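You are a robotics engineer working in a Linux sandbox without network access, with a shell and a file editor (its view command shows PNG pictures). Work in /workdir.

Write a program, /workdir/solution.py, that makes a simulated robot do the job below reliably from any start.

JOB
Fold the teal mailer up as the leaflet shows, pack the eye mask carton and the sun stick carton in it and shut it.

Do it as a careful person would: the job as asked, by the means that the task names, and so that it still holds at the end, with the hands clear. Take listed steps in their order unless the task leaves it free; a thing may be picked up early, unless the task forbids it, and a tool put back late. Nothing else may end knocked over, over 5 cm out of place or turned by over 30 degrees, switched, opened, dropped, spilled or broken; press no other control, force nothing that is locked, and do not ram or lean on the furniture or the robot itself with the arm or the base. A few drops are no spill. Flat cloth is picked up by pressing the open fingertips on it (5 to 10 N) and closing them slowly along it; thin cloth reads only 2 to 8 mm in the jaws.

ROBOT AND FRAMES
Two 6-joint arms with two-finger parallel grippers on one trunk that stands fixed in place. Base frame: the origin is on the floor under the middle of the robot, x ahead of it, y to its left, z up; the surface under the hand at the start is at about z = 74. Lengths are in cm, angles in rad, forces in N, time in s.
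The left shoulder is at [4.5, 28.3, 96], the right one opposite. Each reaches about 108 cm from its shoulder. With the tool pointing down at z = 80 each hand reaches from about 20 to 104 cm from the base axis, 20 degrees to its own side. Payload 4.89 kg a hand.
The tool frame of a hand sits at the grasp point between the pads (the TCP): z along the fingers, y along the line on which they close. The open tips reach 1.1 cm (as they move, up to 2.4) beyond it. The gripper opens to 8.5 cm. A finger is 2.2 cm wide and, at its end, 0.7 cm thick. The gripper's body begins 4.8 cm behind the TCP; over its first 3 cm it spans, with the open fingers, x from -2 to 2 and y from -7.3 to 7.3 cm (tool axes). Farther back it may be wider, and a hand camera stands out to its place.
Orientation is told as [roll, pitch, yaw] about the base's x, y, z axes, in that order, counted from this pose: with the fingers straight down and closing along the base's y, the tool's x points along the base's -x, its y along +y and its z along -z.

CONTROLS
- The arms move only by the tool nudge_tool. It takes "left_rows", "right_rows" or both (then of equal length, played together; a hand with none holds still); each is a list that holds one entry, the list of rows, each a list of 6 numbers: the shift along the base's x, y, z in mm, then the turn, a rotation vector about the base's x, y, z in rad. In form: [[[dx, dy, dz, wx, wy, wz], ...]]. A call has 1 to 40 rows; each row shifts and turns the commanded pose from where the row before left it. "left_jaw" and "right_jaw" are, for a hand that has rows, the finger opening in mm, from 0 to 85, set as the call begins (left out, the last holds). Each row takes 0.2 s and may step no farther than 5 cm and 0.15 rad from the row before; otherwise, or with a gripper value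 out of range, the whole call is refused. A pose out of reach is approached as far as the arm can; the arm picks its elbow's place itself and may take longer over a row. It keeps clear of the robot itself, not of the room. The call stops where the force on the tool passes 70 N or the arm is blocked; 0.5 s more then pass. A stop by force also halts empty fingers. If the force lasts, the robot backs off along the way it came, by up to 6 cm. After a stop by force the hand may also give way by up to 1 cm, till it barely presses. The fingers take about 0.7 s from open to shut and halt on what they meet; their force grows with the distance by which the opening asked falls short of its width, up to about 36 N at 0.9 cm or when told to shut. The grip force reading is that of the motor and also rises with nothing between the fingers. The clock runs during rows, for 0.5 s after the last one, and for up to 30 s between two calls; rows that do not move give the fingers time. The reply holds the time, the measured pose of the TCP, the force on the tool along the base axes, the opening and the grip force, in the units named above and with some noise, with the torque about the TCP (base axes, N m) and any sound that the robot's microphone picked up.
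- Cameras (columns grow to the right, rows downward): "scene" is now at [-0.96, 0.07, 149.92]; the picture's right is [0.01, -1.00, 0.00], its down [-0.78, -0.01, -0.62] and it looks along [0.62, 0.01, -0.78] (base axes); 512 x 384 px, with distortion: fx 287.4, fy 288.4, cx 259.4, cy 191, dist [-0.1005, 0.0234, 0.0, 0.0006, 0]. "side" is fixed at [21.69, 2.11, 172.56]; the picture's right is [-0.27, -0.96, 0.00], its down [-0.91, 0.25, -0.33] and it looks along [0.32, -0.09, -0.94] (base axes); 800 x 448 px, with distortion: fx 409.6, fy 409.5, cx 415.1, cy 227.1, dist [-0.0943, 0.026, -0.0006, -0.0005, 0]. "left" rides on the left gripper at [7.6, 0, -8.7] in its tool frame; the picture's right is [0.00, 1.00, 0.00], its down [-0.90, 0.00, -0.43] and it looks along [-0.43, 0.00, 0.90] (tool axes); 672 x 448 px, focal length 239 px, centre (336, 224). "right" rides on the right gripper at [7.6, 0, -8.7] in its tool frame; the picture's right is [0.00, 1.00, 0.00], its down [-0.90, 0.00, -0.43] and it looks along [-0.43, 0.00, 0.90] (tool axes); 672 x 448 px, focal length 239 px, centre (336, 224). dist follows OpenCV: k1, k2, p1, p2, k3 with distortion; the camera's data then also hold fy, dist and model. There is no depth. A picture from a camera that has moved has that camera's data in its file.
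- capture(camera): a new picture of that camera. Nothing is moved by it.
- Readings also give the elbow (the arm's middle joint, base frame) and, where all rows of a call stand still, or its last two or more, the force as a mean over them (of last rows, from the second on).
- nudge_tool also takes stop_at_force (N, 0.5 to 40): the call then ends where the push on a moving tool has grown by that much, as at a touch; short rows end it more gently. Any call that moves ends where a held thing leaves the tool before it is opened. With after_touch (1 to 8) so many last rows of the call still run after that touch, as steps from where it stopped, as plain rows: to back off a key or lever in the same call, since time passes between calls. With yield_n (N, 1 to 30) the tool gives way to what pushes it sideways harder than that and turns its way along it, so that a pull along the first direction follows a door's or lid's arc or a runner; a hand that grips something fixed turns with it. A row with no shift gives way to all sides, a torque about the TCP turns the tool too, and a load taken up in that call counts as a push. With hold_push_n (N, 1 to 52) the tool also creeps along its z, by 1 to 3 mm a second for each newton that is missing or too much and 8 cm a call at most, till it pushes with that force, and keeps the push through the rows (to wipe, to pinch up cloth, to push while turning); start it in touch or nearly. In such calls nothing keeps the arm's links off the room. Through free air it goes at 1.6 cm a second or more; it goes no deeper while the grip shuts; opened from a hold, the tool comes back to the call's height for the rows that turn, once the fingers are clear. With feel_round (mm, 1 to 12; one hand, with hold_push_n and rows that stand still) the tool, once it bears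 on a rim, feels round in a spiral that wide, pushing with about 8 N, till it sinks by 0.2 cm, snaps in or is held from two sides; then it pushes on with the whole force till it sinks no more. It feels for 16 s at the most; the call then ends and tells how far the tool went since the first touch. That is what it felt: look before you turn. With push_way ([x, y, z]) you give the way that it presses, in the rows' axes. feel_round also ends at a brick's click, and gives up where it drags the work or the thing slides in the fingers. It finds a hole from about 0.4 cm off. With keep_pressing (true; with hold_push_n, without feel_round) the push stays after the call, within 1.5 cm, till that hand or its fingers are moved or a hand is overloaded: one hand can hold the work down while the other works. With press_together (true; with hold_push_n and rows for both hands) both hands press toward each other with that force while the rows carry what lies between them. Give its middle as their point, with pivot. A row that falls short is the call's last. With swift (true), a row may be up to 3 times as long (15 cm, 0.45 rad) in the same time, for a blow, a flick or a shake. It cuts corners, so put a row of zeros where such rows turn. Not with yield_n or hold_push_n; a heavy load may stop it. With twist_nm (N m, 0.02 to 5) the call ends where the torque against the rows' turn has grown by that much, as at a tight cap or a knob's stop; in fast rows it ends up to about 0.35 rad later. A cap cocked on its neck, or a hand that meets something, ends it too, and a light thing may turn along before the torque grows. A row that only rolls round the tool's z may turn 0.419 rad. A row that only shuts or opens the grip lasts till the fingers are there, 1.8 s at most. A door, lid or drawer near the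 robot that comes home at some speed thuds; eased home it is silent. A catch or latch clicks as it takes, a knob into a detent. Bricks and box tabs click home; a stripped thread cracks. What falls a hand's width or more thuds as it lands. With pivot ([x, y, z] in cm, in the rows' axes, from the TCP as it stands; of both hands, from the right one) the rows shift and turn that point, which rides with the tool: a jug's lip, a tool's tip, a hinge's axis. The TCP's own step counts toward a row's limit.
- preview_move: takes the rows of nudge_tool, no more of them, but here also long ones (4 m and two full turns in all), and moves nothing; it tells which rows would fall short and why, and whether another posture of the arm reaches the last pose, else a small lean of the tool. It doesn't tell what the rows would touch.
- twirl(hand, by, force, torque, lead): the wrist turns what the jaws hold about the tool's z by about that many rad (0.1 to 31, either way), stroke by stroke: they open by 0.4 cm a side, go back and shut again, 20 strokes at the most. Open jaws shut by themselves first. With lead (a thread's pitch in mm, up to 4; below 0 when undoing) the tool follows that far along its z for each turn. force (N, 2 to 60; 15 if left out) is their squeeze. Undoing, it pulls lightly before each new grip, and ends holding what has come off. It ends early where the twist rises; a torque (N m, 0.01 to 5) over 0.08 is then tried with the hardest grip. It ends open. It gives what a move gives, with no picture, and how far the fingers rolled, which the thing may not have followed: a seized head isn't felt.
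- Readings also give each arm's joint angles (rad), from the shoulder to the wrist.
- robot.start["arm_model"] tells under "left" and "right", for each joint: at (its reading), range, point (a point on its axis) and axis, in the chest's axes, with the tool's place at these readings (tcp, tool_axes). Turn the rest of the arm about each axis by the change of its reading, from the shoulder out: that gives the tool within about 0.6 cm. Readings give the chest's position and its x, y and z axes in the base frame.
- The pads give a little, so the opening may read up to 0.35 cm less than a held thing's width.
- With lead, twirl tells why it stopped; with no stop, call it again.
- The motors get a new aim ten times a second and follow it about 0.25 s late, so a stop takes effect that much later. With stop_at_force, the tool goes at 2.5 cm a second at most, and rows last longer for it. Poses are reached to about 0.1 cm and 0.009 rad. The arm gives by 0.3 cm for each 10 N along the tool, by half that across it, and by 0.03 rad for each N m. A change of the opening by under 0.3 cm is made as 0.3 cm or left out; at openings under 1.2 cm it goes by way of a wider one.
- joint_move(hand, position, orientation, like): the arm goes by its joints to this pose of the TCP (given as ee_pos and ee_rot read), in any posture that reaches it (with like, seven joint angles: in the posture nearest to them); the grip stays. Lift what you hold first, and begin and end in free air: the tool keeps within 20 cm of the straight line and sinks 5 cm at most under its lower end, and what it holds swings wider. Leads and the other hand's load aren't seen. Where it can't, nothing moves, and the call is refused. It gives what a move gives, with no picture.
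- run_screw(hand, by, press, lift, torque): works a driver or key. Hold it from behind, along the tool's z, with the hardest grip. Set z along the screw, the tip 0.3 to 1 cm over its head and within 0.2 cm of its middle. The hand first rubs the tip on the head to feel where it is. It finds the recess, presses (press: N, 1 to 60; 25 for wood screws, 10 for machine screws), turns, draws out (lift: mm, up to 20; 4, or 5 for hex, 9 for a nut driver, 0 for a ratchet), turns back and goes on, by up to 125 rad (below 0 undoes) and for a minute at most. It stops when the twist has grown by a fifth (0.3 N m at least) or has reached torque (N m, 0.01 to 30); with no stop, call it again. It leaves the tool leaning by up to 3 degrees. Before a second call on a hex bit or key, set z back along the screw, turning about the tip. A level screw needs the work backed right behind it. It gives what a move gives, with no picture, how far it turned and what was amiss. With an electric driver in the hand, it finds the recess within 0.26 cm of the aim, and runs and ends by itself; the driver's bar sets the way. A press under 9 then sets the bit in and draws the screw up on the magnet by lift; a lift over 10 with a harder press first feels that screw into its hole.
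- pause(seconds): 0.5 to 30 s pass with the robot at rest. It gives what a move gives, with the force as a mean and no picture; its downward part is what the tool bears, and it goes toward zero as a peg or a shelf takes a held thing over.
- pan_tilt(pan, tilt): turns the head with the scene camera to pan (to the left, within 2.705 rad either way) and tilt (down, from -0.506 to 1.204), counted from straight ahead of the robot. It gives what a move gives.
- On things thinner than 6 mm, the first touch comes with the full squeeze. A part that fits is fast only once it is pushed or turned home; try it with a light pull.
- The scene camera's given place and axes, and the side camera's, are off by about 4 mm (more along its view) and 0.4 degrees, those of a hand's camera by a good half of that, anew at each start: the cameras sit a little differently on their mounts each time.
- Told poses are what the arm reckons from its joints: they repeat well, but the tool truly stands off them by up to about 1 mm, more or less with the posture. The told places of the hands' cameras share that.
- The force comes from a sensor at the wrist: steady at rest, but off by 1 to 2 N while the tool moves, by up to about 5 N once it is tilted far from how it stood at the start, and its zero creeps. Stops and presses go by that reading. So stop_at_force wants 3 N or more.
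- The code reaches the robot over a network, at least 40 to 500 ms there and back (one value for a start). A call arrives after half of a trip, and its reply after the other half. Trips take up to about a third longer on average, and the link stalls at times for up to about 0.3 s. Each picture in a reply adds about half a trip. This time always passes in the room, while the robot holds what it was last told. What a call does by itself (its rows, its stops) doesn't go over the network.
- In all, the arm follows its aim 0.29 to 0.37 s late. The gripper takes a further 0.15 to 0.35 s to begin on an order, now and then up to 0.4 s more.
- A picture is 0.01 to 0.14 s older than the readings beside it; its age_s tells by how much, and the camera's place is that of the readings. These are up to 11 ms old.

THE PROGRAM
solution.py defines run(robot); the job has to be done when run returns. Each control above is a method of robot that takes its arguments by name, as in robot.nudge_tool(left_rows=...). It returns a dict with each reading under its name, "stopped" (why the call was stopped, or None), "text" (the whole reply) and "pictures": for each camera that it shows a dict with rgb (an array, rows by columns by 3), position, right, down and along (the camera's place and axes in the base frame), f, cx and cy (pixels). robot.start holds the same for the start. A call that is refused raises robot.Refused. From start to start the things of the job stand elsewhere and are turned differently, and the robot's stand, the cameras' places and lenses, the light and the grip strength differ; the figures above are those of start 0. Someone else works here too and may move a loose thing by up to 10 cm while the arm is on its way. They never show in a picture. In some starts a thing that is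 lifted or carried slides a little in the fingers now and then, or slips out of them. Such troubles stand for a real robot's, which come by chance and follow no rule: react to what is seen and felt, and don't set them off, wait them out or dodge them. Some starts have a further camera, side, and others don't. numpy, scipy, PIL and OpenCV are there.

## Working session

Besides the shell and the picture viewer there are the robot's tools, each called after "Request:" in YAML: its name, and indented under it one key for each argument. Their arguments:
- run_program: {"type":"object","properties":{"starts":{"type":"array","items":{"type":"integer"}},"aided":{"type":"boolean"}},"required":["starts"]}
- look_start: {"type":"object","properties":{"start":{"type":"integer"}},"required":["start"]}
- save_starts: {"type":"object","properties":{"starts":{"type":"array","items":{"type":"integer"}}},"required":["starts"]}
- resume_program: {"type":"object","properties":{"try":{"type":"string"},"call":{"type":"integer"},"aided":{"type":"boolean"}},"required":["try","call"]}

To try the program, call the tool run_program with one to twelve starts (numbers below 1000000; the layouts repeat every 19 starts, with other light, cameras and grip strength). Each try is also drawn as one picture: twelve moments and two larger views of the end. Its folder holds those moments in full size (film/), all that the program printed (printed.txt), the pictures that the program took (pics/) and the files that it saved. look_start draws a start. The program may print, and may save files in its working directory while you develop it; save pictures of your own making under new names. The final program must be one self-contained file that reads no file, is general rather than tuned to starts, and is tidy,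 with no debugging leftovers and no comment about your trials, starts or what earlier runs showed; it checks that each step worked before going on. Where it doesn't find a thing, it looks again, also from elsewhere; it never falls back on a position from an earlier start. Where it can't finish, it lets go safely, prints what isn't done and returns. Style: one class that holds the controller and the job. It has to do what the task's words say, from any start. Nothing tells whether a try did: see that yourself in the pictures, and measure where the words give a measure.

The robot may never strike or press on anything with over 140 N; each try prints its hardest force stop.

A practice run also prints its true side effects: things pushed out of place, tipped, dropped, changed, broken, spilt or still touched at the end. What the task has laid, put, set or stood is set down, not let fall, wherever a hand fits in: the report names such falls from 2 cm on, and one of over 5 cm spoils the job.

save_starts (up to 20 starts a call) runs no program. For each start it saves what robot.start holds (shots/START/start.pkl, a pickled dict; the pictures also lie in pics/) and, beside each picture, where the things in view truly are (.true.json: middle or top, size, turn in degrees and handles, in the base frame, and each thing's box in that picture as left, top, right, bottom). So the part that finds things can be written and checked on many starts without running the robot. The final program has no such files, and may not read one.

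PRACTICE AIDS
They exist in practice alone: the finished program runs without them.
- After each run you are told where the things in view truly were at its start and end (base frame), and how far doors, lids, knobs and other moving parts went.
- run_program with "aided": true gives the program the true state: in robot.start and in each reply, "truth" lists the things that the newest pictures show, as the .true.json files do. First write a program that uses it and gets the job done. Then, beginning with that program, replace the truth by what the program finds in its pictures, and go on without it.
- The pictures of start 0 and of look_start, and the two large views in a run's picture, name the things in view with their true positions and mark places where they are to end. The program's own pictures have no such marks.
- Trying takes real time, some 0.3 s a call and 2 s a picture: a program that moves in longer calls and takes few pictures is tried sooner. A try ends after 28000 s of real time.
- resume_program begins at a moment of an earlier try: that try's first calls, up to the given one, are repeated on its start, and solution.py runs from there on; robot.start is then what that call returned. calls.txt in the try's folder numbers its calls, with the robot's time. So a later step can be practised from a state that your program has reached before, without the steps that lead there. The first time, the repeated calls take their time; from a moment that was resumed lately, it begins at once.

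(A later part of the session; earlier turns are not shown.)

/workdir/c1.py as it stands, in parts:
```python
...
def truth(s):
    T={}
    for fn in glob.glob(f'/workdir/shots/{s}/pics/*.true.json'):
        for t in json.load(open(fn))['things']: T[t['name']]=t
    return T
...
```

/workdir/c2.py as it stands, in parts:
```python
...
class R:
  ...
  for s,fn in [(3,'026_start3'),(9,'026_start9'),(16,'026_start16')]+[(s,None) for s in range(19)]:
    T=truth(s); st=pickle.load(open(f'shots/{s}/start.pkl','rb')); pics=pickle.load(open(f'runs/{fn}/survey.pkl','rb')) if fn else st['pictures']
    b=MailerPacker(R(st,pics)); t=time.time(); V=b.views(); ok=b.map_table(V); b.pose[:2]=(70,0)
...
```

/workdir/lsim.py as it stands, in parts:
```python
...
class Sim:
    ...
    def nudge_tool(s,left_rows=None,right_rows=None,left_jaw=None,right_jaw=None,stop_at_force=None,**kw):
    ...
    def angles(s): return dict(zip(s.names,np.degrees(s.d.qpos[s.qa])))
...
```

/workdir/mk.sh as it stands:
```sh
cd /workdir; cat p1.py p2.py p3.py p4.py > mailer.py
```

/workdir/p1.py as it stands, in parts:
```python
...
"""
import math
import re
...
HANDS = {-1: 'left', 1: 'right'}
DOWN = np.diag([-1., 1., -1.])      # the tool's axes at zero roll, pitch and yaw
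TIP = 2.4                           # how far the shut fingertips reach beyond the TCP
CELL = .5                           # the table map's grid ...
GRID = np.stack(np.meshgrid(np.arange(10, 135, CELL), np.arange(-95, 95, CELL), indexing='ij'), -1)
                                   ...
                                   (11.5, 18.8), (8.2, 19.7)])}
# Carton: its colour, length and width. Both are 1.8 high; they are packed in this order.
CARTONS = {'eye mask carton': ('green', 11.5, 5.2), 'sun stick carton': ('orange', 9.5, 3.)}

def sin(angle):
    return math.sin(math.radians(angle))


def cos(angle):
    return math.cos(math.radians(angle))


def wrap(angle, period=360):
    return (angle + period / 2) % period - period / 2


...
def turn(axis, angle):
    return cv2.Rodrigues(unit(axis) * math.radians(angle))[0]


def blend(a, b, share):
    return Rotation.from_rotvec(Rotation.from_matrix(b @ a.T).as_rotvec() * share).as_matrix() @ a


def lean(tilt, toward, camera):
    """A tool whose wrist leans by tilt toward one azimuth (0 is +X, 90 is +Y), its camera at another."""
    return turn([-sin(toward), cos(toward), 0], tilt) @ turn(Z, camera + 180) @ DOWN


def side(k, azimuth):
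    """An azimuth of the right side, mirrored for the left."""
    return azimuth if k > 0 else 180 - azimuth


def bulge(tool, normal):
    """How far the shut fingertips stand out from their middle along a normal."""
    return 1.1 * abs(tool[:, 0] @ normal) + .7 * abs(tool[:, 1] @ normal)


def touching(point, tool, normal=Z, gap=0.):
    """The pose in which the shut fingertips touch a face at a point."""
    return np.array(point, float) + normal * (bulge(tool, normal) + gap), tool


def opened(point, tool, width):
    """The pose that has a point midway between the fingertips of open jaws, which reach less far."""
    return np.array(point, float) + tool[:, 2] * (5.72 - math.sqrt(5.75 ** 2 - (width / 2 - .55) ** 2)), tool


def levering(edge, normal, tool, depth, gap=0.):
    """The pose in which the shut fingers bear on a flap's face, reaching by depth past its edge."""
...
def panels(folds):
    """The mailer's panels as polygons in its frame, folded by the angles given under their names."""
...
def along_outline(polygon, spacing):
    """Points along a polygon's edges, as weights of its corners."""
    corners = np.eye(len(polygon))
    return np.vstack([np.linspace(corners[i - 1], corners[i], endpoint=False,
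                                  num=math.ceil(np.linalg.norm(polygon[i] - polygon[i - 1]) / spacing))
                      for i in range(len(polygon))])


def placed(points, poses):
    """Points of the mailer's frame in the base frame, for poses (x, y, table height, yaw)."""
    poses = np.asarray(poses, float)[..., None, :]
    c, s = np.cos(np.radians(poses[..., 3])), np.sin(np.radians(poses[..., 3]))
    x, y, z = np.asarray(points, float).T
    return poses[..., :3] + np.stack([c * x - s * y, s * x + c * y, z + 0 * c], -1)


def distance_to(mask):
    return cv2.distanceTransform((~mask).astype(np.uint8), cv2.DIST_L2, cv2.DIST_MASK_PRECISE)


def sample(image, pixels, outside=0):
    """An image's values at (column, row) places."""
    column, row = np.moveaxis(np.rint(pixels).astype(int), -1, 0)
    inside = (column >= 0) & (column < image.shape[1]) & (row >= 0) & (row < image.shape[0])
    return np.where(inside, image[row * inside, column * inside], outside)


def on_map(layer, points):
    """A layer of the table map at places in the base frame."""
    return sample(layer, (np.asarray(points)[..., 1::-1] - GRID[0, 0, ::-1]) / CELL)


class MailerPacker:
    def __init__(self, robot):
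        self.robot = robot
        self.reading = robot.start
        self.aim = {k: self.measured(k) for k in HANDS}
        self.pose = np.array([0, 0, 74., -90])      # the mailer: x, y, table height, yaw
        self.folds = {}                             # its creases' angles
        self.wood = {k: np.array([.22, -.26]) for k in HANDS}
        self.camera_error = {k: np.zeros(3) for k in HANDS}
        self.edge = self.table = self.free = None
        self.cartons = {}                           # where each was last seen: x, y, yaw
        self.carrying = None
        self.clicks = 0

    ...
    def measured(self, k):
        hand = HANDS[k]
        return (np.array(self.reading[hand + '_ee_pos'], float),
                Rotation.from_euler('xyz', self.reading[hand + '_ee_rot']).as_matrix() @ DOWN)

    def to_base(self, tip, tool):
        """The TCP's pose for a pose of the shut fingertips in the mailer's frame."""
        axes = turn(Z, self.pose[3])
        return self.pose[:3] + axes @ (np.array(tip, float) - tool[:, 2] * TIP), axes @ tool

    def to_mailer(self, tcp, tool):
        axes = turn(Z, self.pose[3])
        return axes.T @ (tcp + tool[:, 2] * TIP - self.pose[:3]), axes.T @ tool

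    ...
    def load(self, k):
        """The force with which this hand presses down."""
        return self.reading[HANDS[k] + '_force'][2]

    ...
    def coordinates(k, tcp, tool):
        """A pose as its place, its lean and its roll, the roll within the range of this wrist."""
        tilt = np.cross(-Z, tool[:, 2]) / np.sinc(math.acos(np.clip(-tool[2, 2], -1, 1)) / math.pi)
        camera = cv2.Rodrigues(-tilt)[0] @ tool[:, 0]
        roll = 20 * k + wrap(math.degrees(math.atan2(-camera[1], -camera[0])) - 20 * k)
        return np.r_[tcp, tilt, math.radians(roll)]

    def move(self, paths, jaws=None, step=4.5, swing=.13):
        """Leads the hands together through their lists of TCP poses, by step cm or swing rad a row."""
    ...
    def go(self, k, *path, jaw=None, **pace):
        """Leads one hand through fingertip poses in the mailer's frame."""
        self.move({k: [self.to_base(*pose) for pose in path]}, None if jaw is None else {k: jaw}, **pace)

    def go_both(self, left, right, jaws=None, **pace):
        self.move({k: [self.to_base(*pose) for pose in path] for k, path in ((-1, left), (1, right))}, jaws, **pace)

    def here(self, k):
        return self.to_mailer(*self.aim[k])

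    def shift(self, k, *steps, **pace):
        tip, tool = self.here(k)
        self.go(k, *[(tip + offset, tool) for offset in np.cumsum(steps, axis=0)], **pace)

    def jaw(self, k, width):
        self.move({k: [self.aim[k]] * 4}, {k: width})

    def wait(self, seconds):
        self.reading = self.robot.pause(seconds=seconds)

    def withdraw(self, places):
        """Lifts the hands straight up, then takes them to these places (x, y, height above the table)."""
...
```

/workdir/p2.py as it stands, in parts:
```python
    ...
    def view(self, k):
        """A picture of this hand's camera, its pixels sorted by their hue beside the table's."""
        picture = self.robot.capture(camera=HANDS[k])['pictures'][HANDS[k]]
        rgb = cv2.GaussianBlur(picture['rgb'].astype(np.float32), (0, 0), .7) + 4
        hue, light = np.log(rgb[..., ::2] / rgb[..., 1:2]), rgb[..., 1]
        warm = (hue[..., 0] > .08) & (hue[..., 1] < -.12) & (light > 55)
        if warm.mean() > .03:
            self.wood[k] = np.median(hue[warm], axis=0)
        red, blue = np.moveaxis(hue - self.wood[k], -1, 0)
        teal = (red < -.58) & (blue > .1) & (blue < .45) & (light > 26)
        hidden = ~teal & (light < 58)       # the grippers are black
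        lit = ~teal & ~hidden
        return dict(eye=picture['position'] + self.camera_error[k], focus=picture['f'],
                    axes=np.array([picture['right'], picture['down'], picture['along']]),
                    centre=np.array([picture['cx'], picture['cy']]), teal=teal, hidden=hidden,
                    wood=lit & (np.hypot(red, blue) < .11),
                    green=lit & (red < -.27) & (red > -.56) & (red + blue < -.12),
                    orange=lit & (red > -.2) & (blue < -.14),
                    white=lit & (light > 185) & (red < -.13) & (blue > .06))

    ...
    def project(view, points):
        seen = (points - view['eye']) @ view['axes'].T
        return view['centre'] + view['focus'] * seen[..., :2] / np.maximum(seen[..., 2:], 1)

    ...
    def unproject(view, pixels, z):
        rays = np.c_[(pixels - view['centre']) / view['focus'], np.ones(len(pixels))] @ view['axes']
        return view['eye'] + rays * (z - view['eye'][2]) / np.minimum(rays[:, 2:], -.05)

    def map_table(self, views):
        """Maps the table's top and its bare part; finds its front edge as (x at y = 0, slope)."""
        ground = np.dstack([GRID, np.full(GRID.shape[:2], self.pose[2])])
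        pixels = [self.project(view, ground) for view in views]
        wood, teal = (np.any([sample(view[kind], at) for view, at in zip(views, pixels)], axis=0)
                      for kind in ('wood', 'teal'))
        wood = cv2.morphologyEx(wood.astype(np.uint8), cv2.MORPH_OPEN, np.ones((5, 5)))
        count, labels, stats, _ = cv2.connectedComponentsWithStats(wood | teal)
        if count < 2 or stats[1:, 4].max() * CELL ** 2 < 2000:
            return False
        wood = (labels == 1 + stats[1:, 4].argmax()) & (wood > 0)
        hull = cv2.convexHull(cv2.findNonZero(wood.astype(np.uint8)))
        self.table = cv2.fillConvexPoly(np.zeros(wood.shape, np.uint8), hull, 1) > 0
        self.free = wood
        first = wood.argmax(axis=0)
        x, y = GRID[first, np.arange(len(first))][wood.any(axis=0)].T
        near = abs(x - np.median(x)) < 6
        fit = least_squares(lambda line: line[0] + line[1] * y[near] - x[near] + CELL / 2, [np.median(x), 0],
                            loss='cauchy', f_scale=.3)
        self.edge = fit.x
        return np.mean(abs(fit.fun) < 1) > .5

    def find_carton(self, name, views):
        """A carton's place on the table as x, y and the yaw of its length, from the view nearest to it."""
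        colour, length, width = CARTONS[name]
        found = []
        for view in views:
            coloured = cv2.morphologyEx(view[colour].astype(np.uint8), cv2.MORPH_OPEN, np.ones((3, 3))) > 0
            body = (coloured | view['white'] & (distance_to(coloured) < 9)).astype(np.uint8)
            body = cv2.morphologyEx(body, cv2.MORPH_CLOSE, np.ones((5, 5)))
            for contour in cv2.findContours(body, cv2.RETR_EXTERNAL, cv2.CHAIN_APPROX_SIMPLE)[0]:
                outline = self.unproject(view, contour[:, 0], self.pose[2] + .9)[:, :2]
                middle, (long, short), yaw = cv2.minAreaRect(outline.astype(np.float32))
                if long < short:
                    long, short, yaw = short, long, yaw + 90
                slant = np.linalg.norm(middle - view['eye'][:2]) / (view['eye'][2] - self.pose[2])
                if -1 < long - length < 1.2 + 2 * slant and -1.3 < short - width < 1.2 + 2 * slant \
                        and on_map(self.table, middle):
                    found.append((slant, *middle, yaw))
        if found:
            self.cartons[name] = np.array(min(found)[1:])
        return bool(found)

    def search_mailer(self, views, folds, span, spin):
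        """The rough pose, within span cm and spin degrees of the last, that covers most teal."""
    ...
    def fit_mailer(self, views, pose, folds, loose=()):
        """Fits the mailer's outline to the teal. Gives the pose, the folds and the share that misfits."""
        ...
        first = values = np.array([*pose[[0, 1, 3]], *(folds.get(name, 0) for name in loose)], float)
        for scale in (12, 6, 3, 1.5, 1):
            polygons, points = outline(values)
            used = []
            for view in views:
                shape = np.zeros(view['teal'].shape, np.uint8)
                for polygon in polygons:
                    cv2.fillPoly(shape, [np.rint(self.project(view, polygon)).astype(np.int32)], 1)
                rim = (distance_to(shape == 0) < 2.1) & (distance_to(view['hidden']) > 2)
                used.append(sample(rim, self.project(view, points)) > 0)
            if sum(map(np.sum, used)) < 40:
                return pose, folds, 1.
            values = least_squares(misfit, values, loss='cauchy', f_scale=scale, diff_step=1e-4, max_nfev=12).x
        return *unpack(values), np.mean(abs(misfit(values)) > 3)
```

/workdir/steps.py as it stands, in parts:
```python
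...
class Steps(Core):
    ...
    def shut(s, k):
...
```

View /workdir/v/m.png

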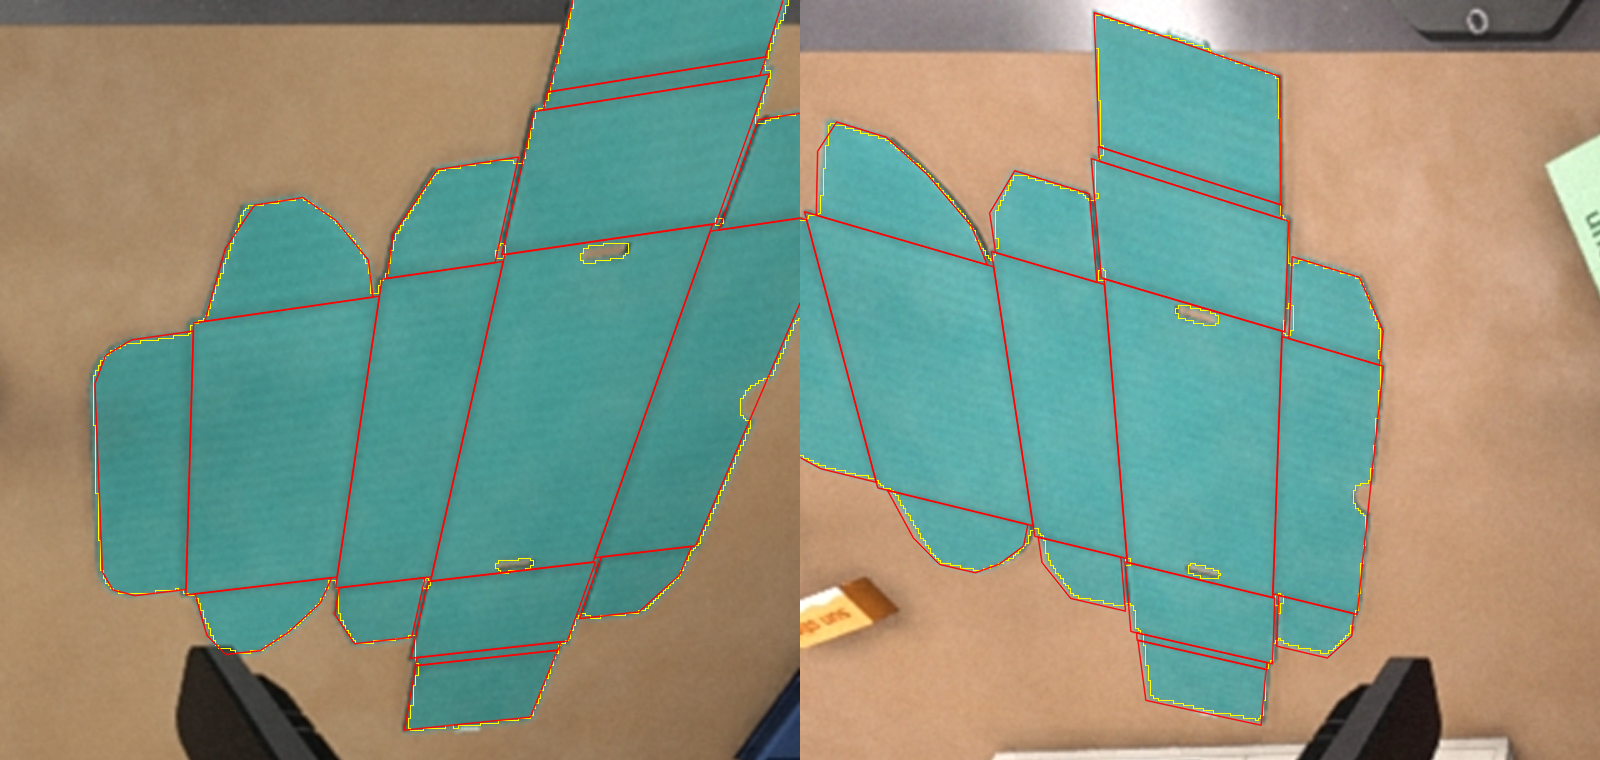

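```bash
cd /workdir; python - <<'E'
s=open('p2.py').read()
s=s.replace("""                rim = (distance_to(shape == 0)""","""                shape = cv2.morphologyEx(shape, cv2.MORPH_CLOSE, np.ones((7, 7)))
                rim = (distance_to(shape == 0)""")
a=s.index("    def map_table"); b=s.index("    def find_carton")
s=s[:a]+'''    def map_table(self, views):
        """Maps the table's top and the things on it, and finds its front edge."""
        ground = np.dstack([GRID, np.full(GRID.shape[:2], self.pose[2])])
        pixels = [self.project(view, ground) for view in views]
        wood, teal = (np.any([sample(view[kind], at) for view, at in zip(views, pixels)], axis=0)
                      for kind in ('wood', 'teal'))
        wood = cv2.morphologyEx(wood.astype(np.uint8), cv2.MORPH_OPEN, np.ones((5, 5)))
        count, labels, stats, _ = cv2.connectedComponentsWithStats(wood | teal)
        if count < 2 or stats[1:, 4].max() * CELL ** 2 < 2000:
            return False
        wood *= labels == 1 + stats[1:, 4].argmax()
        self.table = cv2.fillConvexPoly(0 * wood, cv2.convexHull(cv2.findNonZero(wood)), 1) > 0
        self.clutter = self.table & (wood == 0)
        self.edge = np.array([np.median(GRID[wood.argmax(axis=0)[wood.any(axis=0)], 0, 0]), 0])
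        return self.find_edge(views, 8)

    def find_edge(self, views, within):
        """Fits the table's front edge as (x at y = 0, slope). The pictures' tops face the robot."""
        points = []
        for view in views:
            rows, columns = view['wood'].argmax(axis=0), np.arange(view['wood'].shape[1])
            clear = (rows > 3) & (distance_to(view['teal'])[rows, columns] > 6)
            points.append(self.unproject(view, np.c_[columns, rows - 1][clear], self.pose[2]))
        x, y, _ = np.vstack(points).T
        near = abs(x - self.edge[0] - self.edge[1] * y) < within
        if near.sum() < 200:
            return False
        self.edge = least_squares(lambda line: (line[0] + line[1] * y - x)[near], self.edge,
                                  loss='cauchy', f_scale=.3).x
        return True

'''+s[b:]
s+='''    def locate(self, views, folds, span=12, spin=30):
        """Updates the mailer's pose and folds if it is seen to be folded about like this."""
        loose = [name for name in folds if not name.endswith(('wall', 'top'))]
        fit = self.fit_mailer(views, self.pose, folds, loose)
        if fit[2] > .12:
            found = self.fit_mailer(views, self.search_mailer(views, folds, span, spin), folds, loose)
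            fit = min(fit, found, key=lambda result: result[2])
        if fit[2] < .25:
            self.pose, self.folds = fit[:2]
        return fit[2] < .25

    def look_over_table(self):
        """Yields the views of both hands from one place after another, high over the table."""
        for x, y in ((58, 24), (70, 14), (48, 42)):
            self.withdraw({k: (x, -k * y, 44) for k in HANDS})
            yield self.views()

    def look_at_mailer(self):
        self.withdraw({k: (*placed([(17 * k, 3.6, 0)], self.pose)[0, :2], 30) for k in HANDS})
        return self.views()

    def survey(self):
        """Finds the table, the flat blank and the cartons; all else on the table is clutter."""
        for views in self.look_over_table():
            if not self.map_table(views):
                continue
            self.pose[:2] = GRID[self.table].mean(axis=0)
            if self.locate(views, {}, 55, 180) and all([self.find_carton(name, views) for name in CARTONS]):
                own = self.sweep([self.pose]) | np.any([self.carton_gap(name, GRID) < 1.5 for name in CARTONS], axis=0)
                clutter = self.clutter & (distance_to(own) * CELL > 1.5) & (distance_to(~self.table) * CELL > 2)
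                self.clutter = cv2.morphologyEx(clutter.astype(np.uint8), cv2.MORPH_OPEN, np.ones((3, 3))) > 0
                return
        raise RuntimeError('the table, the flat mailer and both cartons could not be found')

'''
open('p2.py','w').write(s)
s=open('p1.py').read()
s=s.replace("self.edge = self.table = self.free = None","self.edge = self.table = self.clutter = None")
s=s.replace("# Carton: its colour","""CORNER = np.array([13.5, 5.05, 0])      # the inner corner between a side wall and an ear
INSET = 1.5                             # the floor's middle lies this far from the table's edge for folding
RUN_UP = 7                              # the length of the last push to that place
# Carton: its colour""")
open('p1.py','w').write(s)
E
cat > p3.py <<'E'
    # ---- Handling the cartons ----

    def carton_gap(self, name, points):
        """How far places on the table are from a carton."""
        x, y, yaw = self.cartons[name]
        local = abs((points[..., :2] - (x, y)) @ turn(Z, yaw)[:2, :2]) - np.array(CARTONS[name][1:]) / 2
        return np.linalg.norm(np.maximum(local, 0), axis=-1)

    def seek_carton(self, name):
        if not any(self.find_carton(name, views) for views in self.look_over_table()):
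            raise RuntimeError(f'the {name} could not be found')

    def over_carton(self, name, place, roll, height):
        """The TCP's pose when the carton in the jaws has its bottom at this height over the table."""
        tip, tool = opened([*place[:2], self.pose[2] + height + .8], turn(Z, roll) @ DOWN, CARTONS[name][2])
        return tip + TIP * Z, tool

    def pick_up(self, name):
        """Takes a carton by its long sides, after a last look from just above it. Gives the hand."""
        width = CARTONS[name][2]
        for _ in range(6):
            place = self.cartons[name]
            k = 1 if place[1] < self.pose[1] else -1
            tcp, tool = self.over_carton(name, place, 50 * k + wrap(place[2] - 50 * k, 180), 6)
            above = [(np.r_[tcp[:2], self.aim[k][0][2]], tool)] if self.aim[k][0][2] > tcp[2] + 5 else []
            self.move({k: above + [(tcp, tool)]}, {k: min(8.5, width + 3.5)})
            if not self.find_carton(name, [self.view(k)]):
                self.seek_carton(name)
                continue
            change = self.cartons[name] - place
            if np.linalg.norm(change[:2]) > 1.5 or abs(wrap(change[2], 180)) > 10:
                continue
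            place, roll = self.cartons[name], 50 * k + wrap(place[2] - 50 * k, 180) + wrap(change[2], 180)
            self.move({k: [self.over_carton(name, place, roll, height) for height in (2.5, 0)]}, step=2)
            self.jaw(k, width - .5)
            if abs(self.width(k) - width) < .4:
                self.carrying = k
                return k
            self.jaw(k, min(8.5, width + 3.5))
            self.move({k: [self.over_carton(name, place, roll, 6)]})
        raise RuntimeError(f'the {name} could not be gripped')

    def carry(self, name, k, path, **pace):
        """Carries the carton along TCP poses. If it gets lost, opens the jaws and says False."""
        try:
            self.move({k: path}, **pace)
            if abs(self.width(k) - CARTONS[name][2]) < .4:
                return True
        except RuntimeError as stop:
            if 'held thing' not in str(stop):
                raise
        self.carrying = None
        return False

    def set_aside(self, name, swept):
        """Moves a carton to the nearest bare place that is well clear of the blank's way."""
        room = np.hypot(*CARTONS[name][1:]) / 2
        for _ in range(3):
            k = self.pick_up(name)
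            place = self.cartons[name]
            spare = np.min([distance_to(swept) * CELL - room - 3.5, distance_to(self.clutter) * CELL - room - 3,
                            distance_to(~self.table) * CELL - room - 2.5,
                            *(self.carton_gap(other, GRID) - room - 4 for other in CARTONS if other != name),
                            88 - self.stretch(k, GRID), k * (self.pose[1] - GRID[..., 1])], axis=0)
            merit = 20 * np.minimum(spare, 0) - np.linalg.norm(GRID - place[:2], axis=-1)
            spot = GRID.reshape(-1, 2)[merit.argmax()]
            roll = math.degrees(self.coordinates(k, *self.aim[k])[-1])
            path = [self.over_carton(name, place, roll, 2.2), self.over_carton(name, spot, 0, 2.2)]
            if self.carry(name, k, path, step=3) and self.carry(name, k, [self.over_carton(name, spot, 0, 0)], step=.6):
                self.carrying = None
                self.jaw(k, min(8.5, CARTONS[name][2] + 2))
                self.move({k: [self.over_carton(name, spot, 0, 9)]})
                if self.find_carton(name, [self.view(k)]):
                    return
            self.seek_carton(name)
        raise RuntimeError(f'the {name} could not be set aside')

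    # ---- Putting the blank at the table's edge, where fingers can get under its flaps ----

    @staticmethod
    def stretch(k, points):
        """How far places are from the axis about which this arm swings."""
        return np.linalg.norm(points[..., :2] - (6, -42 * k), axis=-1)

    @staticmethod
    def sweep(poses):
        """The part of the table map that the flat blank covers in these poses."""
        covered = np.zeros(GRID.shape[:2], np.uint8)
        for polygon in panels({}):
            for corners in placed(polygon, poses):
                cv2.fillPoly(covered, [np.rint((corners[:, 1::-1] - GRID[0, 0, ::-1]) / CELL).astype(np.int32)], 1)
        return covered > 0

    def inset(self, points):
        """How far places are behind the table's front edge."""
        return points[..., 0] - self.edge[0] - self.edge[1] * points[..., 1]

    def folding_place(self, y):
        return np.array([self.edge[0] + self.edge[1] * y + INSET, y, self.pose[2],
                         self.pose[3] + wrap(-90 - math.degrees(math.atan(self.edge[1])) - self.pose[3])])

    @staticmethod
    def cage(yaw):
        """The two opposite inner corners of the blank that lie most to the left and the right."""
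        corner = min((CORNER * (i, j, 1) for i in HANDS for j in HANDS), key=lambda c: (turn(Z, yaw) @ c)[1])
        return {k: k * corner for k in HANDS}

    def plan_slide(self):
        """Poses that lead the blank to its folding place clear of other things, and of the cartons if they can.

        Gives them, how many of them make the next stroke, and the corners to hold in it."""
        first, square = self.pose, self.folding_place(0)[3]
        regrip = square + math.copysign(88, first[3] - square) if abs(first[3] - square) > 98 else square
        cages = self.cage((first[3] + regrip) / 2), self.cage((regrip + square) / 2)
        outline = np.vstack([along_outline(p, 3) @ p for p in panels({})])
        outline = outline[np.maximum(abs(outline[:, 0]) - 9.4, abs(outline[:, 1] - 5) - 15.5) > 0]
        room = distance_to(self.clutter) * CELL
        leeway = np.clip(1.2 * (self.edge[0] - 37), 1, 12)

        def poses(plan):
            goal = self.folding_place(np.clip(plan[0], -leeway, leeway))
            last = goal + (RUN_UP, 0, 0, 0)
            shares = np.sort(np.clip(plan[1:3] / 30 + (.3, .7), 0, 1))
            bends = [first + (last - first) * share + (*offset, 0, 0) for share, offset in zip(shares, (plan[3:5], plan[5:]))]
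            keys = [first, *bends, last]
            return np.vstack([*(np.linspace(a, b, 12, endpoint=False) for a, b in zip(keys, keys[1:])), last, goal])

        def costs(paths):
            points = placed(outline, paths)
            early = (abs(paths[:, :-1, 3:] - square) > abs(regrip - square))
            tight = np.maximum(0, 3 - np.where(on_map(self.table, points), on_map(room, points), 3)).max(-1)[:, :-1]
            tight += np.maximum(0, 7 - self.inset(placed([(0, 5, 0)], paths[:, :-1])[:, :, 0]))
            for k in HANDS:
                finger = np.where(early, *(placed([1.12 * cage[k]], paths[:, :-1])[:, :, 0] for cage in cages))
                tight += np.maximum(0, 2 - self.inset(finger)) + np.maximum(0, self.stretch(k, finger) - 88)
                tight += np.maximum(0, 7 - on_map(room, finger)) / 3
            gaps = np.array([self.carton_gap(name, points).min(-1) for name in CARTONS])
            in_way = (gaps.min(-1) < 2) | (gaps[..., -1] < 3.5)
            length = np.linalg.norm(np.diff(paths[..., :2], axis=1), axis=-1).sum(-1)
            return 10 * tight.sum(-1) + 40 * in_way.sum(0) + length + abs(paths[:, -1, 1]), in_way

        random, best = np.random.default_rng(0), np.zeros(7)
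        for spread in (9, 9, 6, 4, 2.5, 1.5):
            plans = best + spread * random.normal(size=(300, 7)) * np.linspace(0, 1.3, 300)[:, None]
            cost, in_way = costs(np.array([poses(plan) for plan in plans]))
            best, blocked = plans[cost.argmin()], in_way[:, cost.argmin()]
        path = poses(best)
        count = len(path) - 1 if regrip == square else 1 + np.argmax(abs(path[:, 3] - square) <= 88)
        return path, count, cages[0], [name for name, hit in zip(CARTONS, blocked) if hit]

    def stroke(self, corners, path):
        """Slides the blank through poses with a fingertip in each of two inner corners.

        Says False, with the blank untouched, if it no longer lies at the first pose."""
        tool = lean(0, 0, 90 * round((180 - (path[0][3] + path[-1][3]) / 2) / 90))
        table = {k: self.pose[2] for k in HANDS}

        def lead(stations, **pace):
            paths = {k: [] for k in HANDS}
            for pose, gap, height in stations:
                for k, corner in corners.items():
                    tip = corner + np.sign(corner) * (bulge(tool, X) + gap, bulge(tool, Y) + gap, 0)
                    paths[k].append((np.r_[placed([tip], pose)[0, :2], table[k] + height + TIP], turn(Z, pose[3]) @ tool))
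            self.move(paths, {k: 0 for k in HANDS}, **pace)

        lead([(path[0], 1.2, 20), (path[0], 1.2, 5)])
        if not self.locate(self.views(), {}, 0, 0) or np.linalg.norm((self.pose - path[0]) / (1, 1, 1, 2)) > 2:
            return False
        lead([(self.pose, 1.2, 1)])
        unloaded = {k: self.load(k) for k in HANDS}
        for _ in range(8):
            lead([(self.pose, 1.2, -.2)], step=.6)
            short = [k for k in HANDS if self.load(k) - unloaded[k] < 2]
            table.update({k: table[k] - .15 if k in short else self.measured(k)[0][2] - TIP for k in HANDS})
            if not short:
                break
        if short or abs(table[-1] - table[1]) > .27:
            return False
        self.pose[2] = (table[-1] + table[1]) / 2
        lead([(self.pose, 1.2, -.12), (self.pose, .05, -.12)], step=.5)
        lead([(pose, .05, -.12) for pose in path[1:]], step=1.5, swing=.09)
        self.pose = np.r_[path[-1][:2], self.pose[2], path[-1][3]]
        tips = {k: self.to_mailer(*self.measured(k))[0] for k in HANDS}
        lead([(self.pose, .6, .2), (self.pose, .8, 3)], step=1)
        if corners[-1][1] == corners[1][1]:
            lag = (tips[-1] + tips[1]) / 2 - (0, CORNER[1] + bulge(tool, Y), 0)
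            self.pose[:2] = placed([lag], self.pose)[0, :2]
            self.pose[3] += math.degrees((tips[1] - tips[-1])[1] / (tips[1] - tips[-1])[0])
        return True

    def calibrate(self, views):
        """Corrects the cameras' told places by the blank, whose pose the fingers have just felt."""
        fits = [self.fit_mailer([view], self.pose, {}) for view in views]
        if any(misfit > .2 or np.linalg.norm((pose - self.pose) / (1, 1, 1, 2)) > 1.3 for pose, _, misfit in fits):
            return False
        for k, view, (pose, _, _) in zip(HANDS, views, fits):
            self.camera_error[k][:2] += (self.pose - pose)[:2]
            view['eye'][:2] += (self.pose - pose)[:2]
        return True

    def place_blank(self):
        self.survey()
        for _ in range(9):
            goal = self.folding_place(self.pose[1])
            path, count, corners, in_way = self.plan_slide()
            lined_up = abs(goal[3] - self.pose[3]) < 5 and abs(goal[1] - path[-1][1]) < 3 and self.pose[0] > goal[0]
            if lined_up:
                path, corners = [self.pose, goal], {k: CORNER * (k, 1, 1) for k in HANDS}
            for name in in_way:
                self.set_aside(name, self.sweep(path))
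            if not self.stroke(corners, path[:count]):
                self.survey()
                continue
            views = self.look_at_mailer()
            if lined_up and self.calibrate(views) and self.find_edge(views, 2) and abs(self.inset(self.pose) - INSET) < .8:
                return
            if not self.locate(views, {}):
                self.survey()
        raise RuntimeError("the blank could not be slid to the table's edge")

E
cat > p4.py <<'E'
    # ---- Folding. Card springs back by about half, so each crease is bent far past its place. ----

    @staticmethod
    def behind_wall(e, angle, x, radius, tool, depth, gap=0.):
        """Fingers on the outside of the back (e = 1) or front (e = -1) wall, raised by angle."""
        point = np.array([x, e * (4.9 + radius * cos(angle)), .15 + radius * sin(angle)])
        return levering(point, np.array([0, e * sin(angle), -cos(angle)]), tool, depth, gap)

    def raise_back_wall(self):
        """The left hand rocks the blank over the table's edge, so that the right gets under the lid."""
        holder, lifter, edge = lean(15, 180, 0), lean(50, 25, 205), -self.inset(self.pose)

        def rock(angle, height):
            return opened(np.array([-1, edge, 0]) + turn(X, angle) @ Z * (.58 + height), turn(X, angle) @ holder, 4.6)

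        def lift(angle, x=7.7, radius=18):
            return self.behind_wall(1, angle, x, radius, lifter, 3.2)

        under = lift(25, radius=18.3)[0]
        self.go_both([((-8, edge, 12), holder), rock(0, 1.5)],
                     [((14, 22.3, 14), lean(10, 0, 230)), (under + (6, 2.5, 0), lifter)], {-1: 4.6, 1: 0})
        self.go_both([rock(0, -.6), rock(20, -.6)], [(under + (5, 2, -2), lifter)], step=.7, swing=.07)
        self.go(1, (under - 2 * Z, lifter), (under, lifter), step=2)
        self.go(-1, rock(10, -.8), rock(-1.5, -1.2), step=.5, swing=.06)
        self.go(1, *map(lift, (30, 40, 50, 60, 70, 80, 60, 45, 28)), lift(28, 17, 20), step=3)
        self.shift(-1, 3.5 * Z)

    def raise_front_wall(self):
        """The front wall overhangs the table, so the right hand gets under it from the front."""
        holder, lifter = lean(25, 170, 260), lean(28, 270, 360)

        def lift(angle, gap=0.):
            return self.behind_wall(-1, angle, 2.5, 5.92, lifter, np.interp(angle, (90, 140), (1.7, 1.3)), gap)

        self.go_both([touching((-9, 0, 12), holder), touching((-2.5, 2.3, 1.5), holder)],
                     [((14, -10, 16), lifter), ((2.5, -14, 4), lifter)], {-1: 0, 1: 0})
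        self.go_both([touching((-2.5, 2.3, -1.1), holder)], [((2.5, -12.6, -1.5), lifter)], step=2)
        self.go(1, lift(0, .3), *map(lift, range(10, 141, 10)), lift(140, -.5), step=1.5)
        self.wait(6)
        self.go(1, *map(lift, (120, 95, 65)), ((8, -10, 9), lifter), step=2)
        self.shift(-1, 9 * Z)

    def bend_back_wall(self):
        """Bends the half-raised back wall over the floor, while the left hand holds the side flap down."""
        holder, lifter, pusher = lean(20, 180, 180), lean(50, 25, 205), lean(20, 50, 250)

        def lift(angle, x=7.7, radius=18):
            return self.behind_wall(1, angle, x, radius, lifter, 3.2)

        def push(angle, x, radius, share, depth, gap=0.):
            return self.behind_wall(1, angle, x, radius, blend(lifter, pusher, share), depth, gap)

        self.go_both([((-14, 1.6, 9), holder), opened((-16.5, 1.6, 5), holder, 4.6), opened((-16.5, 1.6, 1.5), holder, 4.6)],
                     [((24, 5, 18), lean(10, 0, 250)), lift(26, 17, 20)], {-1: 4.6, 1: 0})
        self.go(-1, opened((-16.5, 1.6, -.35), holder, 4.6), step=.6)
        self.go(1, lift(26), step=2.5)
        self.go(1, *map(lift, range(40, 111, 10)), push(122, 6, 15, .4, 2), push(130, 3, 10, .8, 1),
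                push(135, 0, 6, 1, .5), push(140, -1, 5.5, 1, .5, -.3), step=3)
        self.wait(6)
        self.go(1, push(130, 3, 10, .8, 1), push(115, 6, 15, .5, 2), *map(lift, (100, 85, 72)), lift(72, 19, 20), step=3)
        self.shift(-1, 11 * Z)

    def raise_walls(self):
        if self.folds.get('front', 0) < 70:
            self.raise_front_wall()
        self.bend_back_wall()

    def fold_ears(self, k):
        """Bends both ears of one side inward, while the other hand presses on the floor."""
        holder, pusher = lean(14, side(-k, -22), side(-k, -45)), lean(50, side(k, 0), 270)

        def push(e, angle, gap=0.):
            up, inward = np.array([0, e * cos(83), sin(83)]), np.array([0, -e * sin(83), cos(83)])
            point = (k * 8.98, e * 4.9, .15) + 1.8 * up + 3 * (k * X * cos(angle) + inward * sin(angle))
            return touching(point, pusher, k * X * sin(angle) - inward * cos(angle), .15 + gap)

        way_in = [((-k * 18, -3, 14), holder), ((-k * 6, -.5, 11), holder), touching((-k * 3, .6, 1.5), holder)]
        self.go(-k, *way_in, jaw=0)
        self.go(-k, touching((-k * 3, .6, -1), holder), step=1)
        for e in (1, -1):
            start = push(e, 0, 1.5)[0]
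            self.go(k, (start + (k * 9, 0, 7), pusher), (start + (k * 4, 0, .5), pusher), (start, pusher), jaw=0)
            self.go(k, *[push(e, angle) for angle in range(0, 141, 20)], push(e, 140, -.7), step=1.2)
            self.wait(4)
            self.go(k, *[push(e, angle) for angle in (115, 90, 65)], (push(e, 65)[0] + (k * 4, 0, 2), pusher), step=2)
        self.shift(k, (k * 6, 0, 7))
        self.go(-k, *way_in[::-1])

    def grip_side(self, k, y, z, tilt, down):
        """Pinches the ears or the rolled wall of one side from above and presses down a little."""
        tool = lean(tilt, 270, 270)
        tip = np.array([k * 8.98, y, z])
        self.go(k, opened(tip - 10 * tool[:, 2] + (k * 2, 0, 0), tool, 3.2), opened(tip - 5.5 * tool[:, 2], tool, 3.2), jaw=3.2)
        self.go(k, opened(tip, tool, 3.2), step=2.5)
        if self.load(k) > 12:
            raise RuntimeError(f'the {HANDS[k]} side is not where the jaws expect it')
        self.jaw(k, 0)
        self.go(k, (tip - down * Z, tool), step=.3)

    def release_side(self, k):
        self.jaw(k, 3)
        tip, tool = self.here(k)
        self.shift(k, tool[:, 2] * (8.5 - tip[2]) / tool[2, 2], (k * 9, -1, 4))

    def roll_side(self, k):
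        """Raises a side wall, rolls it in over the ears and presses it home till its tab clicks."""
        lifter = lean(35, side(k, 0), side(k, 180))

        def lift(angle, gap=0.):
            edge = np.array([k * (9.32 + 12.3 * cos(angle)), -3.7, .15 + 12.3 * sin(angle)])
            return levering(edge, np.array([k * sin(angle), 0, -cos(angle)]), lifter, np.interp(angle, (0, 30), (1.3, 2.3)), gap)

        def inner_finger(x, z, tilt, width=4):
            tool = turn(X, 5) @ lean(tilt, side(k, 0), 270)
            return opened(np.array([k * x, -.3, z]) + tool[:, 1] * np.sign(tool[0, 1]) * k * (width / 2 + .35), tool, width)

        def push(angle, off=1.1, width=4):
            return inner_finger(9.32 + 10.3 * cos(angle) + off * sin(angle), .15 + 10.3 * sin(angle) - off * cos(angle), 32, width)

        start, upright, clicks = lift(0, .3)[0], lean(5, 270, 270), self.clicks
        self.go(k, (start + (k * 3, 0, 9), lifter), (start + (k * 2.2, 0, 0), lifter), jaw=0)
        self.go(k, (start, lifter), *map(lift, range(10, 61, 10)), step=1.5)
        self.go(k, push(72, 1.2, 0))
        self.go(k, push(75), push(75), push(80), push(88, .7), step=1, jaw=4)
        self.go(k, inner_finger(8.4, 9.8, 32), inner_finger(7.1, 8.8, 32), inner_finger(6.4, 7.6, 30), inner_finger(5.9, 6, 16), step=1)
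        for overdrive in (.55, .75, .9):
            self.go(k, inner_finger(5.7, 3.8, 0), inner_finger(5.8, 1.9, 0), step=.8)
            for width in (2.6, 1.6, .7):
                self.go(k, *[opened((k * (9.4 - width / 2), -.3, 1.9), upright, width)] * 5, jaw=width)
            self.shift(k, -.7 * Z, step=.3)
            self.jaw(k, 3)
            self.go(k, ((k * 9, -.8, 8), upright))
            self.go(k, *[((k * 9, -.8, 7.2), upright)] * 2, jaw=0)
            self.go(k, ((k * 9, -.8, 6.3 - overdrive), upright), step=.5)
            self.go(k, ((k * 9, -.8, 8.5), upright))
            if self.clicks > clicks:
                return
            self.go(k, *[inner_finger(5.9, 8, 0)] * 3, jaw=4)
        raise RuntimeError(f'the {HANDS[k]} wall did not click home')

    def roll_sides(self):
        """Pinched and pushed down, the left ears stand the front and back walls upright meanwhile."""
        self.grip_side(-1, .05, 2, 5, 1.5)
        self.roll_side(1)
        self.grip_side(1, -1.6, 3, 15, .25)
        self.release_side(-1)
        self.roll_side(-1)
        self.shift(-1, (-9, 0, 3))
        self.shift(1, (0, 8, .1), -.1 * Z, step=1.5)
        self.pose[:3] = placed([8 * Y], self.pose)[0]
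        self.release_side(1)

    def fold_wing(self, k):
        """Pushes a wing round with the rear finger, then pinches it nearly flat to the lid."""
        tool, width = lean(62, side(k, 0), side(k, 180)), 5

        def push(angle, gap=0.):
            turned = turn(Z, k * np.interp(angle, (0, 80), (45, 0))) @ tool
            normal, rear = np.array([k * sin(angle), cos(angle), 0]), turned[:, 1] * np.sign(turned[1, 1])
            point = np.array([k * (8.2 + 3.6 * cos(angle)), 5 - 3.6 * sin(angle) - .3 * cos(angle), 9.3])
            stand_off = 1.1 * abs(turned[:, 0] @ normal) + .35 * abs(rear @ normal) + .15 + gap
            return opened(point + normal * stand_off + rear * (width / 2 + .35), turned, width)

        start, pinch = push(0, 2), [opened((k * 5, 4.4, 9.3), tool, 1.3)] * 4
        self.go(k, (start[0] + (k * 10, -6, 5), tool), (start[0] + (k * 7, 0, 1), tool), start, jaw=width)
        self.go(k, *map(push, (0, 20, 40, 60, 80, 100, 115)), opened((k * 5, 4.4, 9.3), tool, width), step=1.3)
        self.go(k, *pinch, jaw=1.3)
        self.wait(6)
        self.go(k, *pinch, *map(push, (115, 95, 70)), (push(70)[0] + (k * 5, 0, 2), tool), jaw=width, step=1.5)
        self.go(k, ((k * 17, -3, 14), lean(15, 270, 270)))

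    @staticmethod
    def on_lid(lid, along, tuck=0., out=0.):
        """The point that lies along the lid from its hinge, and from there out along the tuck flap."""
        return (0, 4.95, 6.07) + turn(X, lid) @ Z * along + turn(X, lid + tuck) @ Z * out

    def fold_tuck(self):
        """Pinches the tuck flap and bends it forward, and by it the lid back, out of the way of packing."""
        tool = lean(20, 0, 0)

        def grip(lid, tuck, out=3.2):
            return self.on_lid(lid, 9.45, tuck, out) + 2.5 * X, turn(X, lid + tuck) @ tool

        self.go(1, ((17, 0, 24), tool), opened(*grip(-1, 0, 8), 4), jaw=4)
        self.go(1, opened(*grip(-1, 0), 4), step=2.5)
        self.jaw(1, 0)
        self.go(1, *[grip(-7 * i, 10.8 * i) for i in range(1, 11)], *[grip(-70 + 8.25 * i, 108 - 12 * i) for i in range(1, 5)])
        self.jaw(1, 4)
        self.go(1, opened(*grip(-37, 60, 9), 4), ((17, 3, 26), lean(0, 0, 315)))

    def fold_lid_flaps(self):
        for k in HANDS:
            self.grip_side(-k, -1.6, 3, 15, .25)
            self.fold_wing(k)
            if k > 0:
                self.fold_tuck()
            self.release_side(-k)

    def fold(self, action, expected, margin):
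        """Does a fold till the pictures show each crease within margin of its expected angle."""
        for _ in range(2):
            before = self.folds
            action()
            views = self.look_at_mailer()
            if self.locate(views, {**before, **expected}):
                if all(abs(self.folds[name] - angle) < margin for name, angle in expected.items()):
                    return
            elif not self.locate(views, before):
                break
        raise RuntimeError('the fold does not look as it should')

    # ---- Packing and shutting ----

    def is_packed(self, name, views):
        """Whether the carton shows inside the box, near its middle."""
        colour, length, width = CARTONS[name]
        points = placed([(x, y, 3) for x in np.linspace(-7, 7, 29) for y in np.linspace(-4, 4, 17)], self.pose)
        return max(sample(view[colour], self.project(view, points)).sum() for view in views) / 4 > .25 * length * width

    def pack(self, name, height):
        """Carries a carton in over a side wall, in front of the wing, and sets it down at this height."""
        width = CARTONS[name][2]
        for _ in range(4):
            k = self.pick_up(name)
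            tcp, tool = self.aim[k]
            lifted = self.to_mailer(tcp + 2.2 * Z, tool)[0]

            def at(x, y, bottom):
                return self.to_base(*opened((x, y, bottom + .8), lean(0, 0, side(k, 0)), width))

            way_in = [at(k * 19, -3.3, 2.2), at(k * 17, -3.3, 7.2), at(0, -3.3, 7.2), at(0, -.3, 7.2)]
            path = [(tcp + 2.2 * Z, tool), at(k * max(19, k * lifted[0]), lifted[1], 2.2), *way_in]
            if self.carry(name, k, path, step=3) and self.carry(name, k, [at(0, -.3, height)], step=1):
                self.carrying = None
                self.jaw(k, width + .3)
                self.move({k: way_in[:0:-1]})
            views = self.look_at_mailer()
            if not self.locate(views, self.folds):
                break
            if self.is_packed(name, views):
                return
            self.seek_carton(name)
        raise RuntimeError(f'the {name} could not be put in')

    def shut_lid(self):
        """The left hand bears on its side wall; the right, astride lid and tuck flap, steers the flap in."""
        holder, upright, width = lean(38, 180, 270), lean(0, 0, 0), 4.2

        def outside(lid, along, tuck=0., out=0.):
            return self.on_lid(lid, along, tuck, out) + turn(X, lid + tuck) @ Y * .15 - X

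        def finger(point, tilt, offset):
            return opened(point + turn(X, -tilt) @ Y * offset, turn(X, -tilt) @ upright, width)

        def behind(lid):
            return finger(outside(lid, 8), 20, width / 2 + .6)

        def astride(lid, tuck):
            front, hinge, direction = outside(lid, 9.45, tuck, 3.2), outside(lid, 0), turn(X, lid) @ Z
            foot = hinge + direction * ((front - hinge) @ direction)
            rear = foot - direction * math.sqrt(width ** 2 - np.sum((front - foot) ** 2))
            tilt = math.degrees(math.atan2((rear - front)[2], (rear - front)[1]))
            return opened((rear + front) / 2, turn(X, tilt) @ upright, width)

        def press(lid, tilt):
            return finger(outside(lid, 5.6), tilt, -width / 2)

        rest = np.array([-8.65, -1.5, 6.62])
        self.go(-1, (rest + (-6, -2, 5), holder), (rest + 1.2 * Z, holder), jaw=0)
        self.go(-1, (rest - Z, holder), step=.6)
        start, tool = behind(min(-45, self.folds['lid'] - 12))
        self.go(1, ((16, 8, 26), upright), (start + (0, 1, 11), tool), (start + Y, tool), jaw=width)
        self.go(1, *map(behind, (-30, -10, 10, 30, 50, 30, 10, 0)), step=2.5)
        start, tool = astride(12, 58)
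        self.go(1, (behind(0)[0] + 4 * Z, tool), (start - 3 * tool[:, 2], tool), step=2.5)
        self.go(1, (start, tool), astride(25, 62), astride(33, 70), step=1.2)
        self.go(1, astride(37, 85), astride(41, 100), astride(45, 109), astride(54, 110), astride(60, 110),
                astride(65, 108), press(66, 0), press(72, 22), step=.7)
        self.shift(-1, (-.5, 0, 2.5), (-8, -2, 5))
        self.go(1, press(98, 20), step=.4)
        self.wait(3)
        self.shift(1, 1.5 * Z, 3 * Z, step=1)
        self.go(1, *[((0, -3, 8), upright)] * 2, jaw=0)
        self.go(1, ((0, -3, 5.6), upright), step=.5)
        self.wait(4)
        self.shift(1, 2 * Z, 6 * Z, step=1.5)

    # ---- The job ----

    def let_go(self):
        """Sets down what is carried, opens any pinch and lifts both hands clear."""
        self.aim = {k: self.measured(k) for k in HANDS}
        k, self.carrying = self.carrying, None
        if k:
            down = [[0, 0, -5, 0, 0, 0]] * 30
            self.reading = self.robot.nudge_tool(**{HANDS[k] + '_rows': [down]}, stop_at_force=7)
            self.aim = {k: self.measured(k) for k in HANDS}
        for k in HANDS:
            self.jaw(k, min(8.5, self.width(k) + 1))
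            tcp, tool = self.aim[k]
            self.move({k: [(tcp - 8 * tool[:, 2] + 2 * Z, tool), (np.r_[tcp[:2] - 8 * tool[:2, 2], self.pose[2] + 32], tool)]})

    def steps(self):
        def both(**angles):
            return {f'{hand} {name.replace("_", " ")}': angle for hand in HANDS.values() for name, angle in angles.items()}

        upright = dict(front=90, back=90, **both(front_ear=90, back_ear=90, outer_wall=90, wall_top=90, inner_wall=90))
        return [
            ("put the blank at the table's edge", self.place_blank),
            ('raise the back wall', lambda: self.fold(self.raise_back_wall, dict(back=42), 15)),
            ('crease the front and back walls', lambda: self.fold(self.raise_walls, dict(front=84, back=82), 12)),
            *((f'fold the {hand} ears in', lambda k=k, hand=hand: self.fold(
                lambda: self.fold_ears(k), {f'{hand} front ear': 80, f'{hand} back ear': 80}, 25)) for k, hand in HANDS.items()),
            ('roll the side walls in', lambda: self.fold(self.roll_sides, upright, 20)),
            ('fold the wings and the tuck flap', lambda: self.fold(self.fold_lid_flaps, dict(lid=-32, tuck=54, **both(wing=98)), 18)),
            ('pack the eye mask carton', lambda: self.pack('eye mask carton', 1.3)),
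            ('pack the sun stick carton', lambda: self.pack('sun stick carton', 2.15)),
            ('shut the lid', lambda: self.fold(self.shut_lid, dict(lid=91, tuck=88), 8))]

    def run(self):
        steps = self.steps()
        try:
            while steps:
                steps[0][1]()
                steps.pop(0)
            print('The mailer is folded, packed and shut.')
        except (RuntimeError, self.robot.Refused) as trouble:
            print(f'Stopped: {trouble}. Not done:', '; '.join(name for name, _ in steps))
            with contextlib.suppress(RuntimeError, self.robot.Refused):
                self.let_go()


def run(robot):
    MailerPacker(robot).run()
E
sed -i 's/^import math$/import contextlib\nimport math/' p1.py; sh mk.sh
cat > c4.py <<'E'
from c2 import *
ims=[]; tables={}
for s in range(19):
    T=truth(s); st=pickle.load(open(f'shots/{s}/start.pkl','rb')); b=MailerPacker(R(st,st['pictures'])); b.withdraw=lambda p:0
    try: b.survey()
    except RuntimeError as e: print(s,e); continue
    G=GRID[b.table]; C=GRID[b.clutter&(GRID[...,0]<E[s]+40)&(GRID[...,0]>E[s]+24)&(GRID[...,1]>5)]; b.edge=np.array([E[s],0.]); t=time.time()
    path,n,cg,way=b.plan_slide(); print(s,'table y',G[:,1].min(),G[:,1].max(),'clut y',C[:,1].min(),'y0 %.1f'%path[-1,1],n,cg[1][:2],way,'%.1fs'%(time.time()-t))
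    im=np.dstack([b.table*60,b.table*110,b.table*140]).astype(np.uint8); im[b.sweep(path)]=(120,110,0); im[b.sweep(path[:1])]=(200,200,0); im[b.clutter]=(0,0,200)
    for nm,c in zip(CARTONS,((0,255,0),(0,140,255))): im[b.carton_gap(nm,GRID)<=0]=c
    for p in path: cv2.circle(im,tuple(np.rint((p[1::-1]-GRID[0,0,::-1])/CELL).astype(int).tolist()),1,(255,255,255))
    im=im[2*E[s]-50:2*E[s]+90,30:350][::-1,::-1].copy(); cv2.putText(im,str(s),(3,12),0,.5,(255,255,255)); ims.append(im)
ims+=[ims[0]*0]*(-len(ims)%4); cv2.imwrite('v/m.png',np.vstack([np.hstack(ims[i:i+4]) for i in range(0,len(ims),4)]))
E
python c4.py
```

```text
0 the table, the flat mailer and both cartons could not be found
1 table y -57.0 62.5 clut y 31.0 y0 -2.1 37 [13.5   5.05] [] 0.8s
2 table y -62.0 58.0 clut y 26.0 y0 -1.5 37 [13.5  -5.05] [] 0.8s
3 table y -67.0 53.0 clut y 21.0 y0 -0.2 37 [13.5  -5.05] [] 0.8s
4 the table, the flat mailer and both cartons could not be found
5 table y -57.5 63.0 clut y 30.5 y0 5.8 37 [13.5   5.05] [] 0.8s
6 the table, the flat mailer and both cartons could not be found
7 table y -61.5 58.0 clut y 5.5 y0 -1.5 37 [13.5   5.05] ['sun stick carton'] 0.8s
8 table y -61.0 58.0 clut y 26.0 y0 -0.0 9 [-13.5    5.05] ['eye mask carton'] 0.8s
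9 table y -61.0 58.5 clut y 26.5 y0 -0.8 37 [13.5   5.05] [] 0.8s
10 table y -58.0 63.0 clut y 12.0 y0 6.5 37 [13.5   5.05] [] 0.8s
11 table y -71.5 48.5 clut y 16.5 y0 -1.2 37 [13.5  -5.05] ['eye mask carton'] 0.8s
12 table y -62.0 58.0 clut y 5.5 y0 -3.9 5 [-13.5    5.05] [] 0.8s
13 table y -71.5 48.0 clut y 15.0 y0 -1.2 37 [13.5   5.05] ['eye mask carton'] 0.8s
14 table y -56.5 64.0 clut y 31.0 y0 -1.4 37 [13.5   5.05] ['sun stick carton'] 0.8s
15 table y -71.0 47.5 clut y 16.0 y0 -1.6 37 [13.5   5.05] [] 0.8s
16 table y -72.0 48.0 clut y 16.0 y0 -0.9 37 [13.5  -5.05] ['eye mask carton'] 0.8s
17 table y -67.5 52.5 clut y 21.5 y0 2.9 37 [13.5   5.05] ['eye mask carton'] 0.8s
18 table y -62.0 58.5 clut y 26.0 y0 -6.2 37 [13.5   5.05] ['eye mask carton'] 0.8s
```

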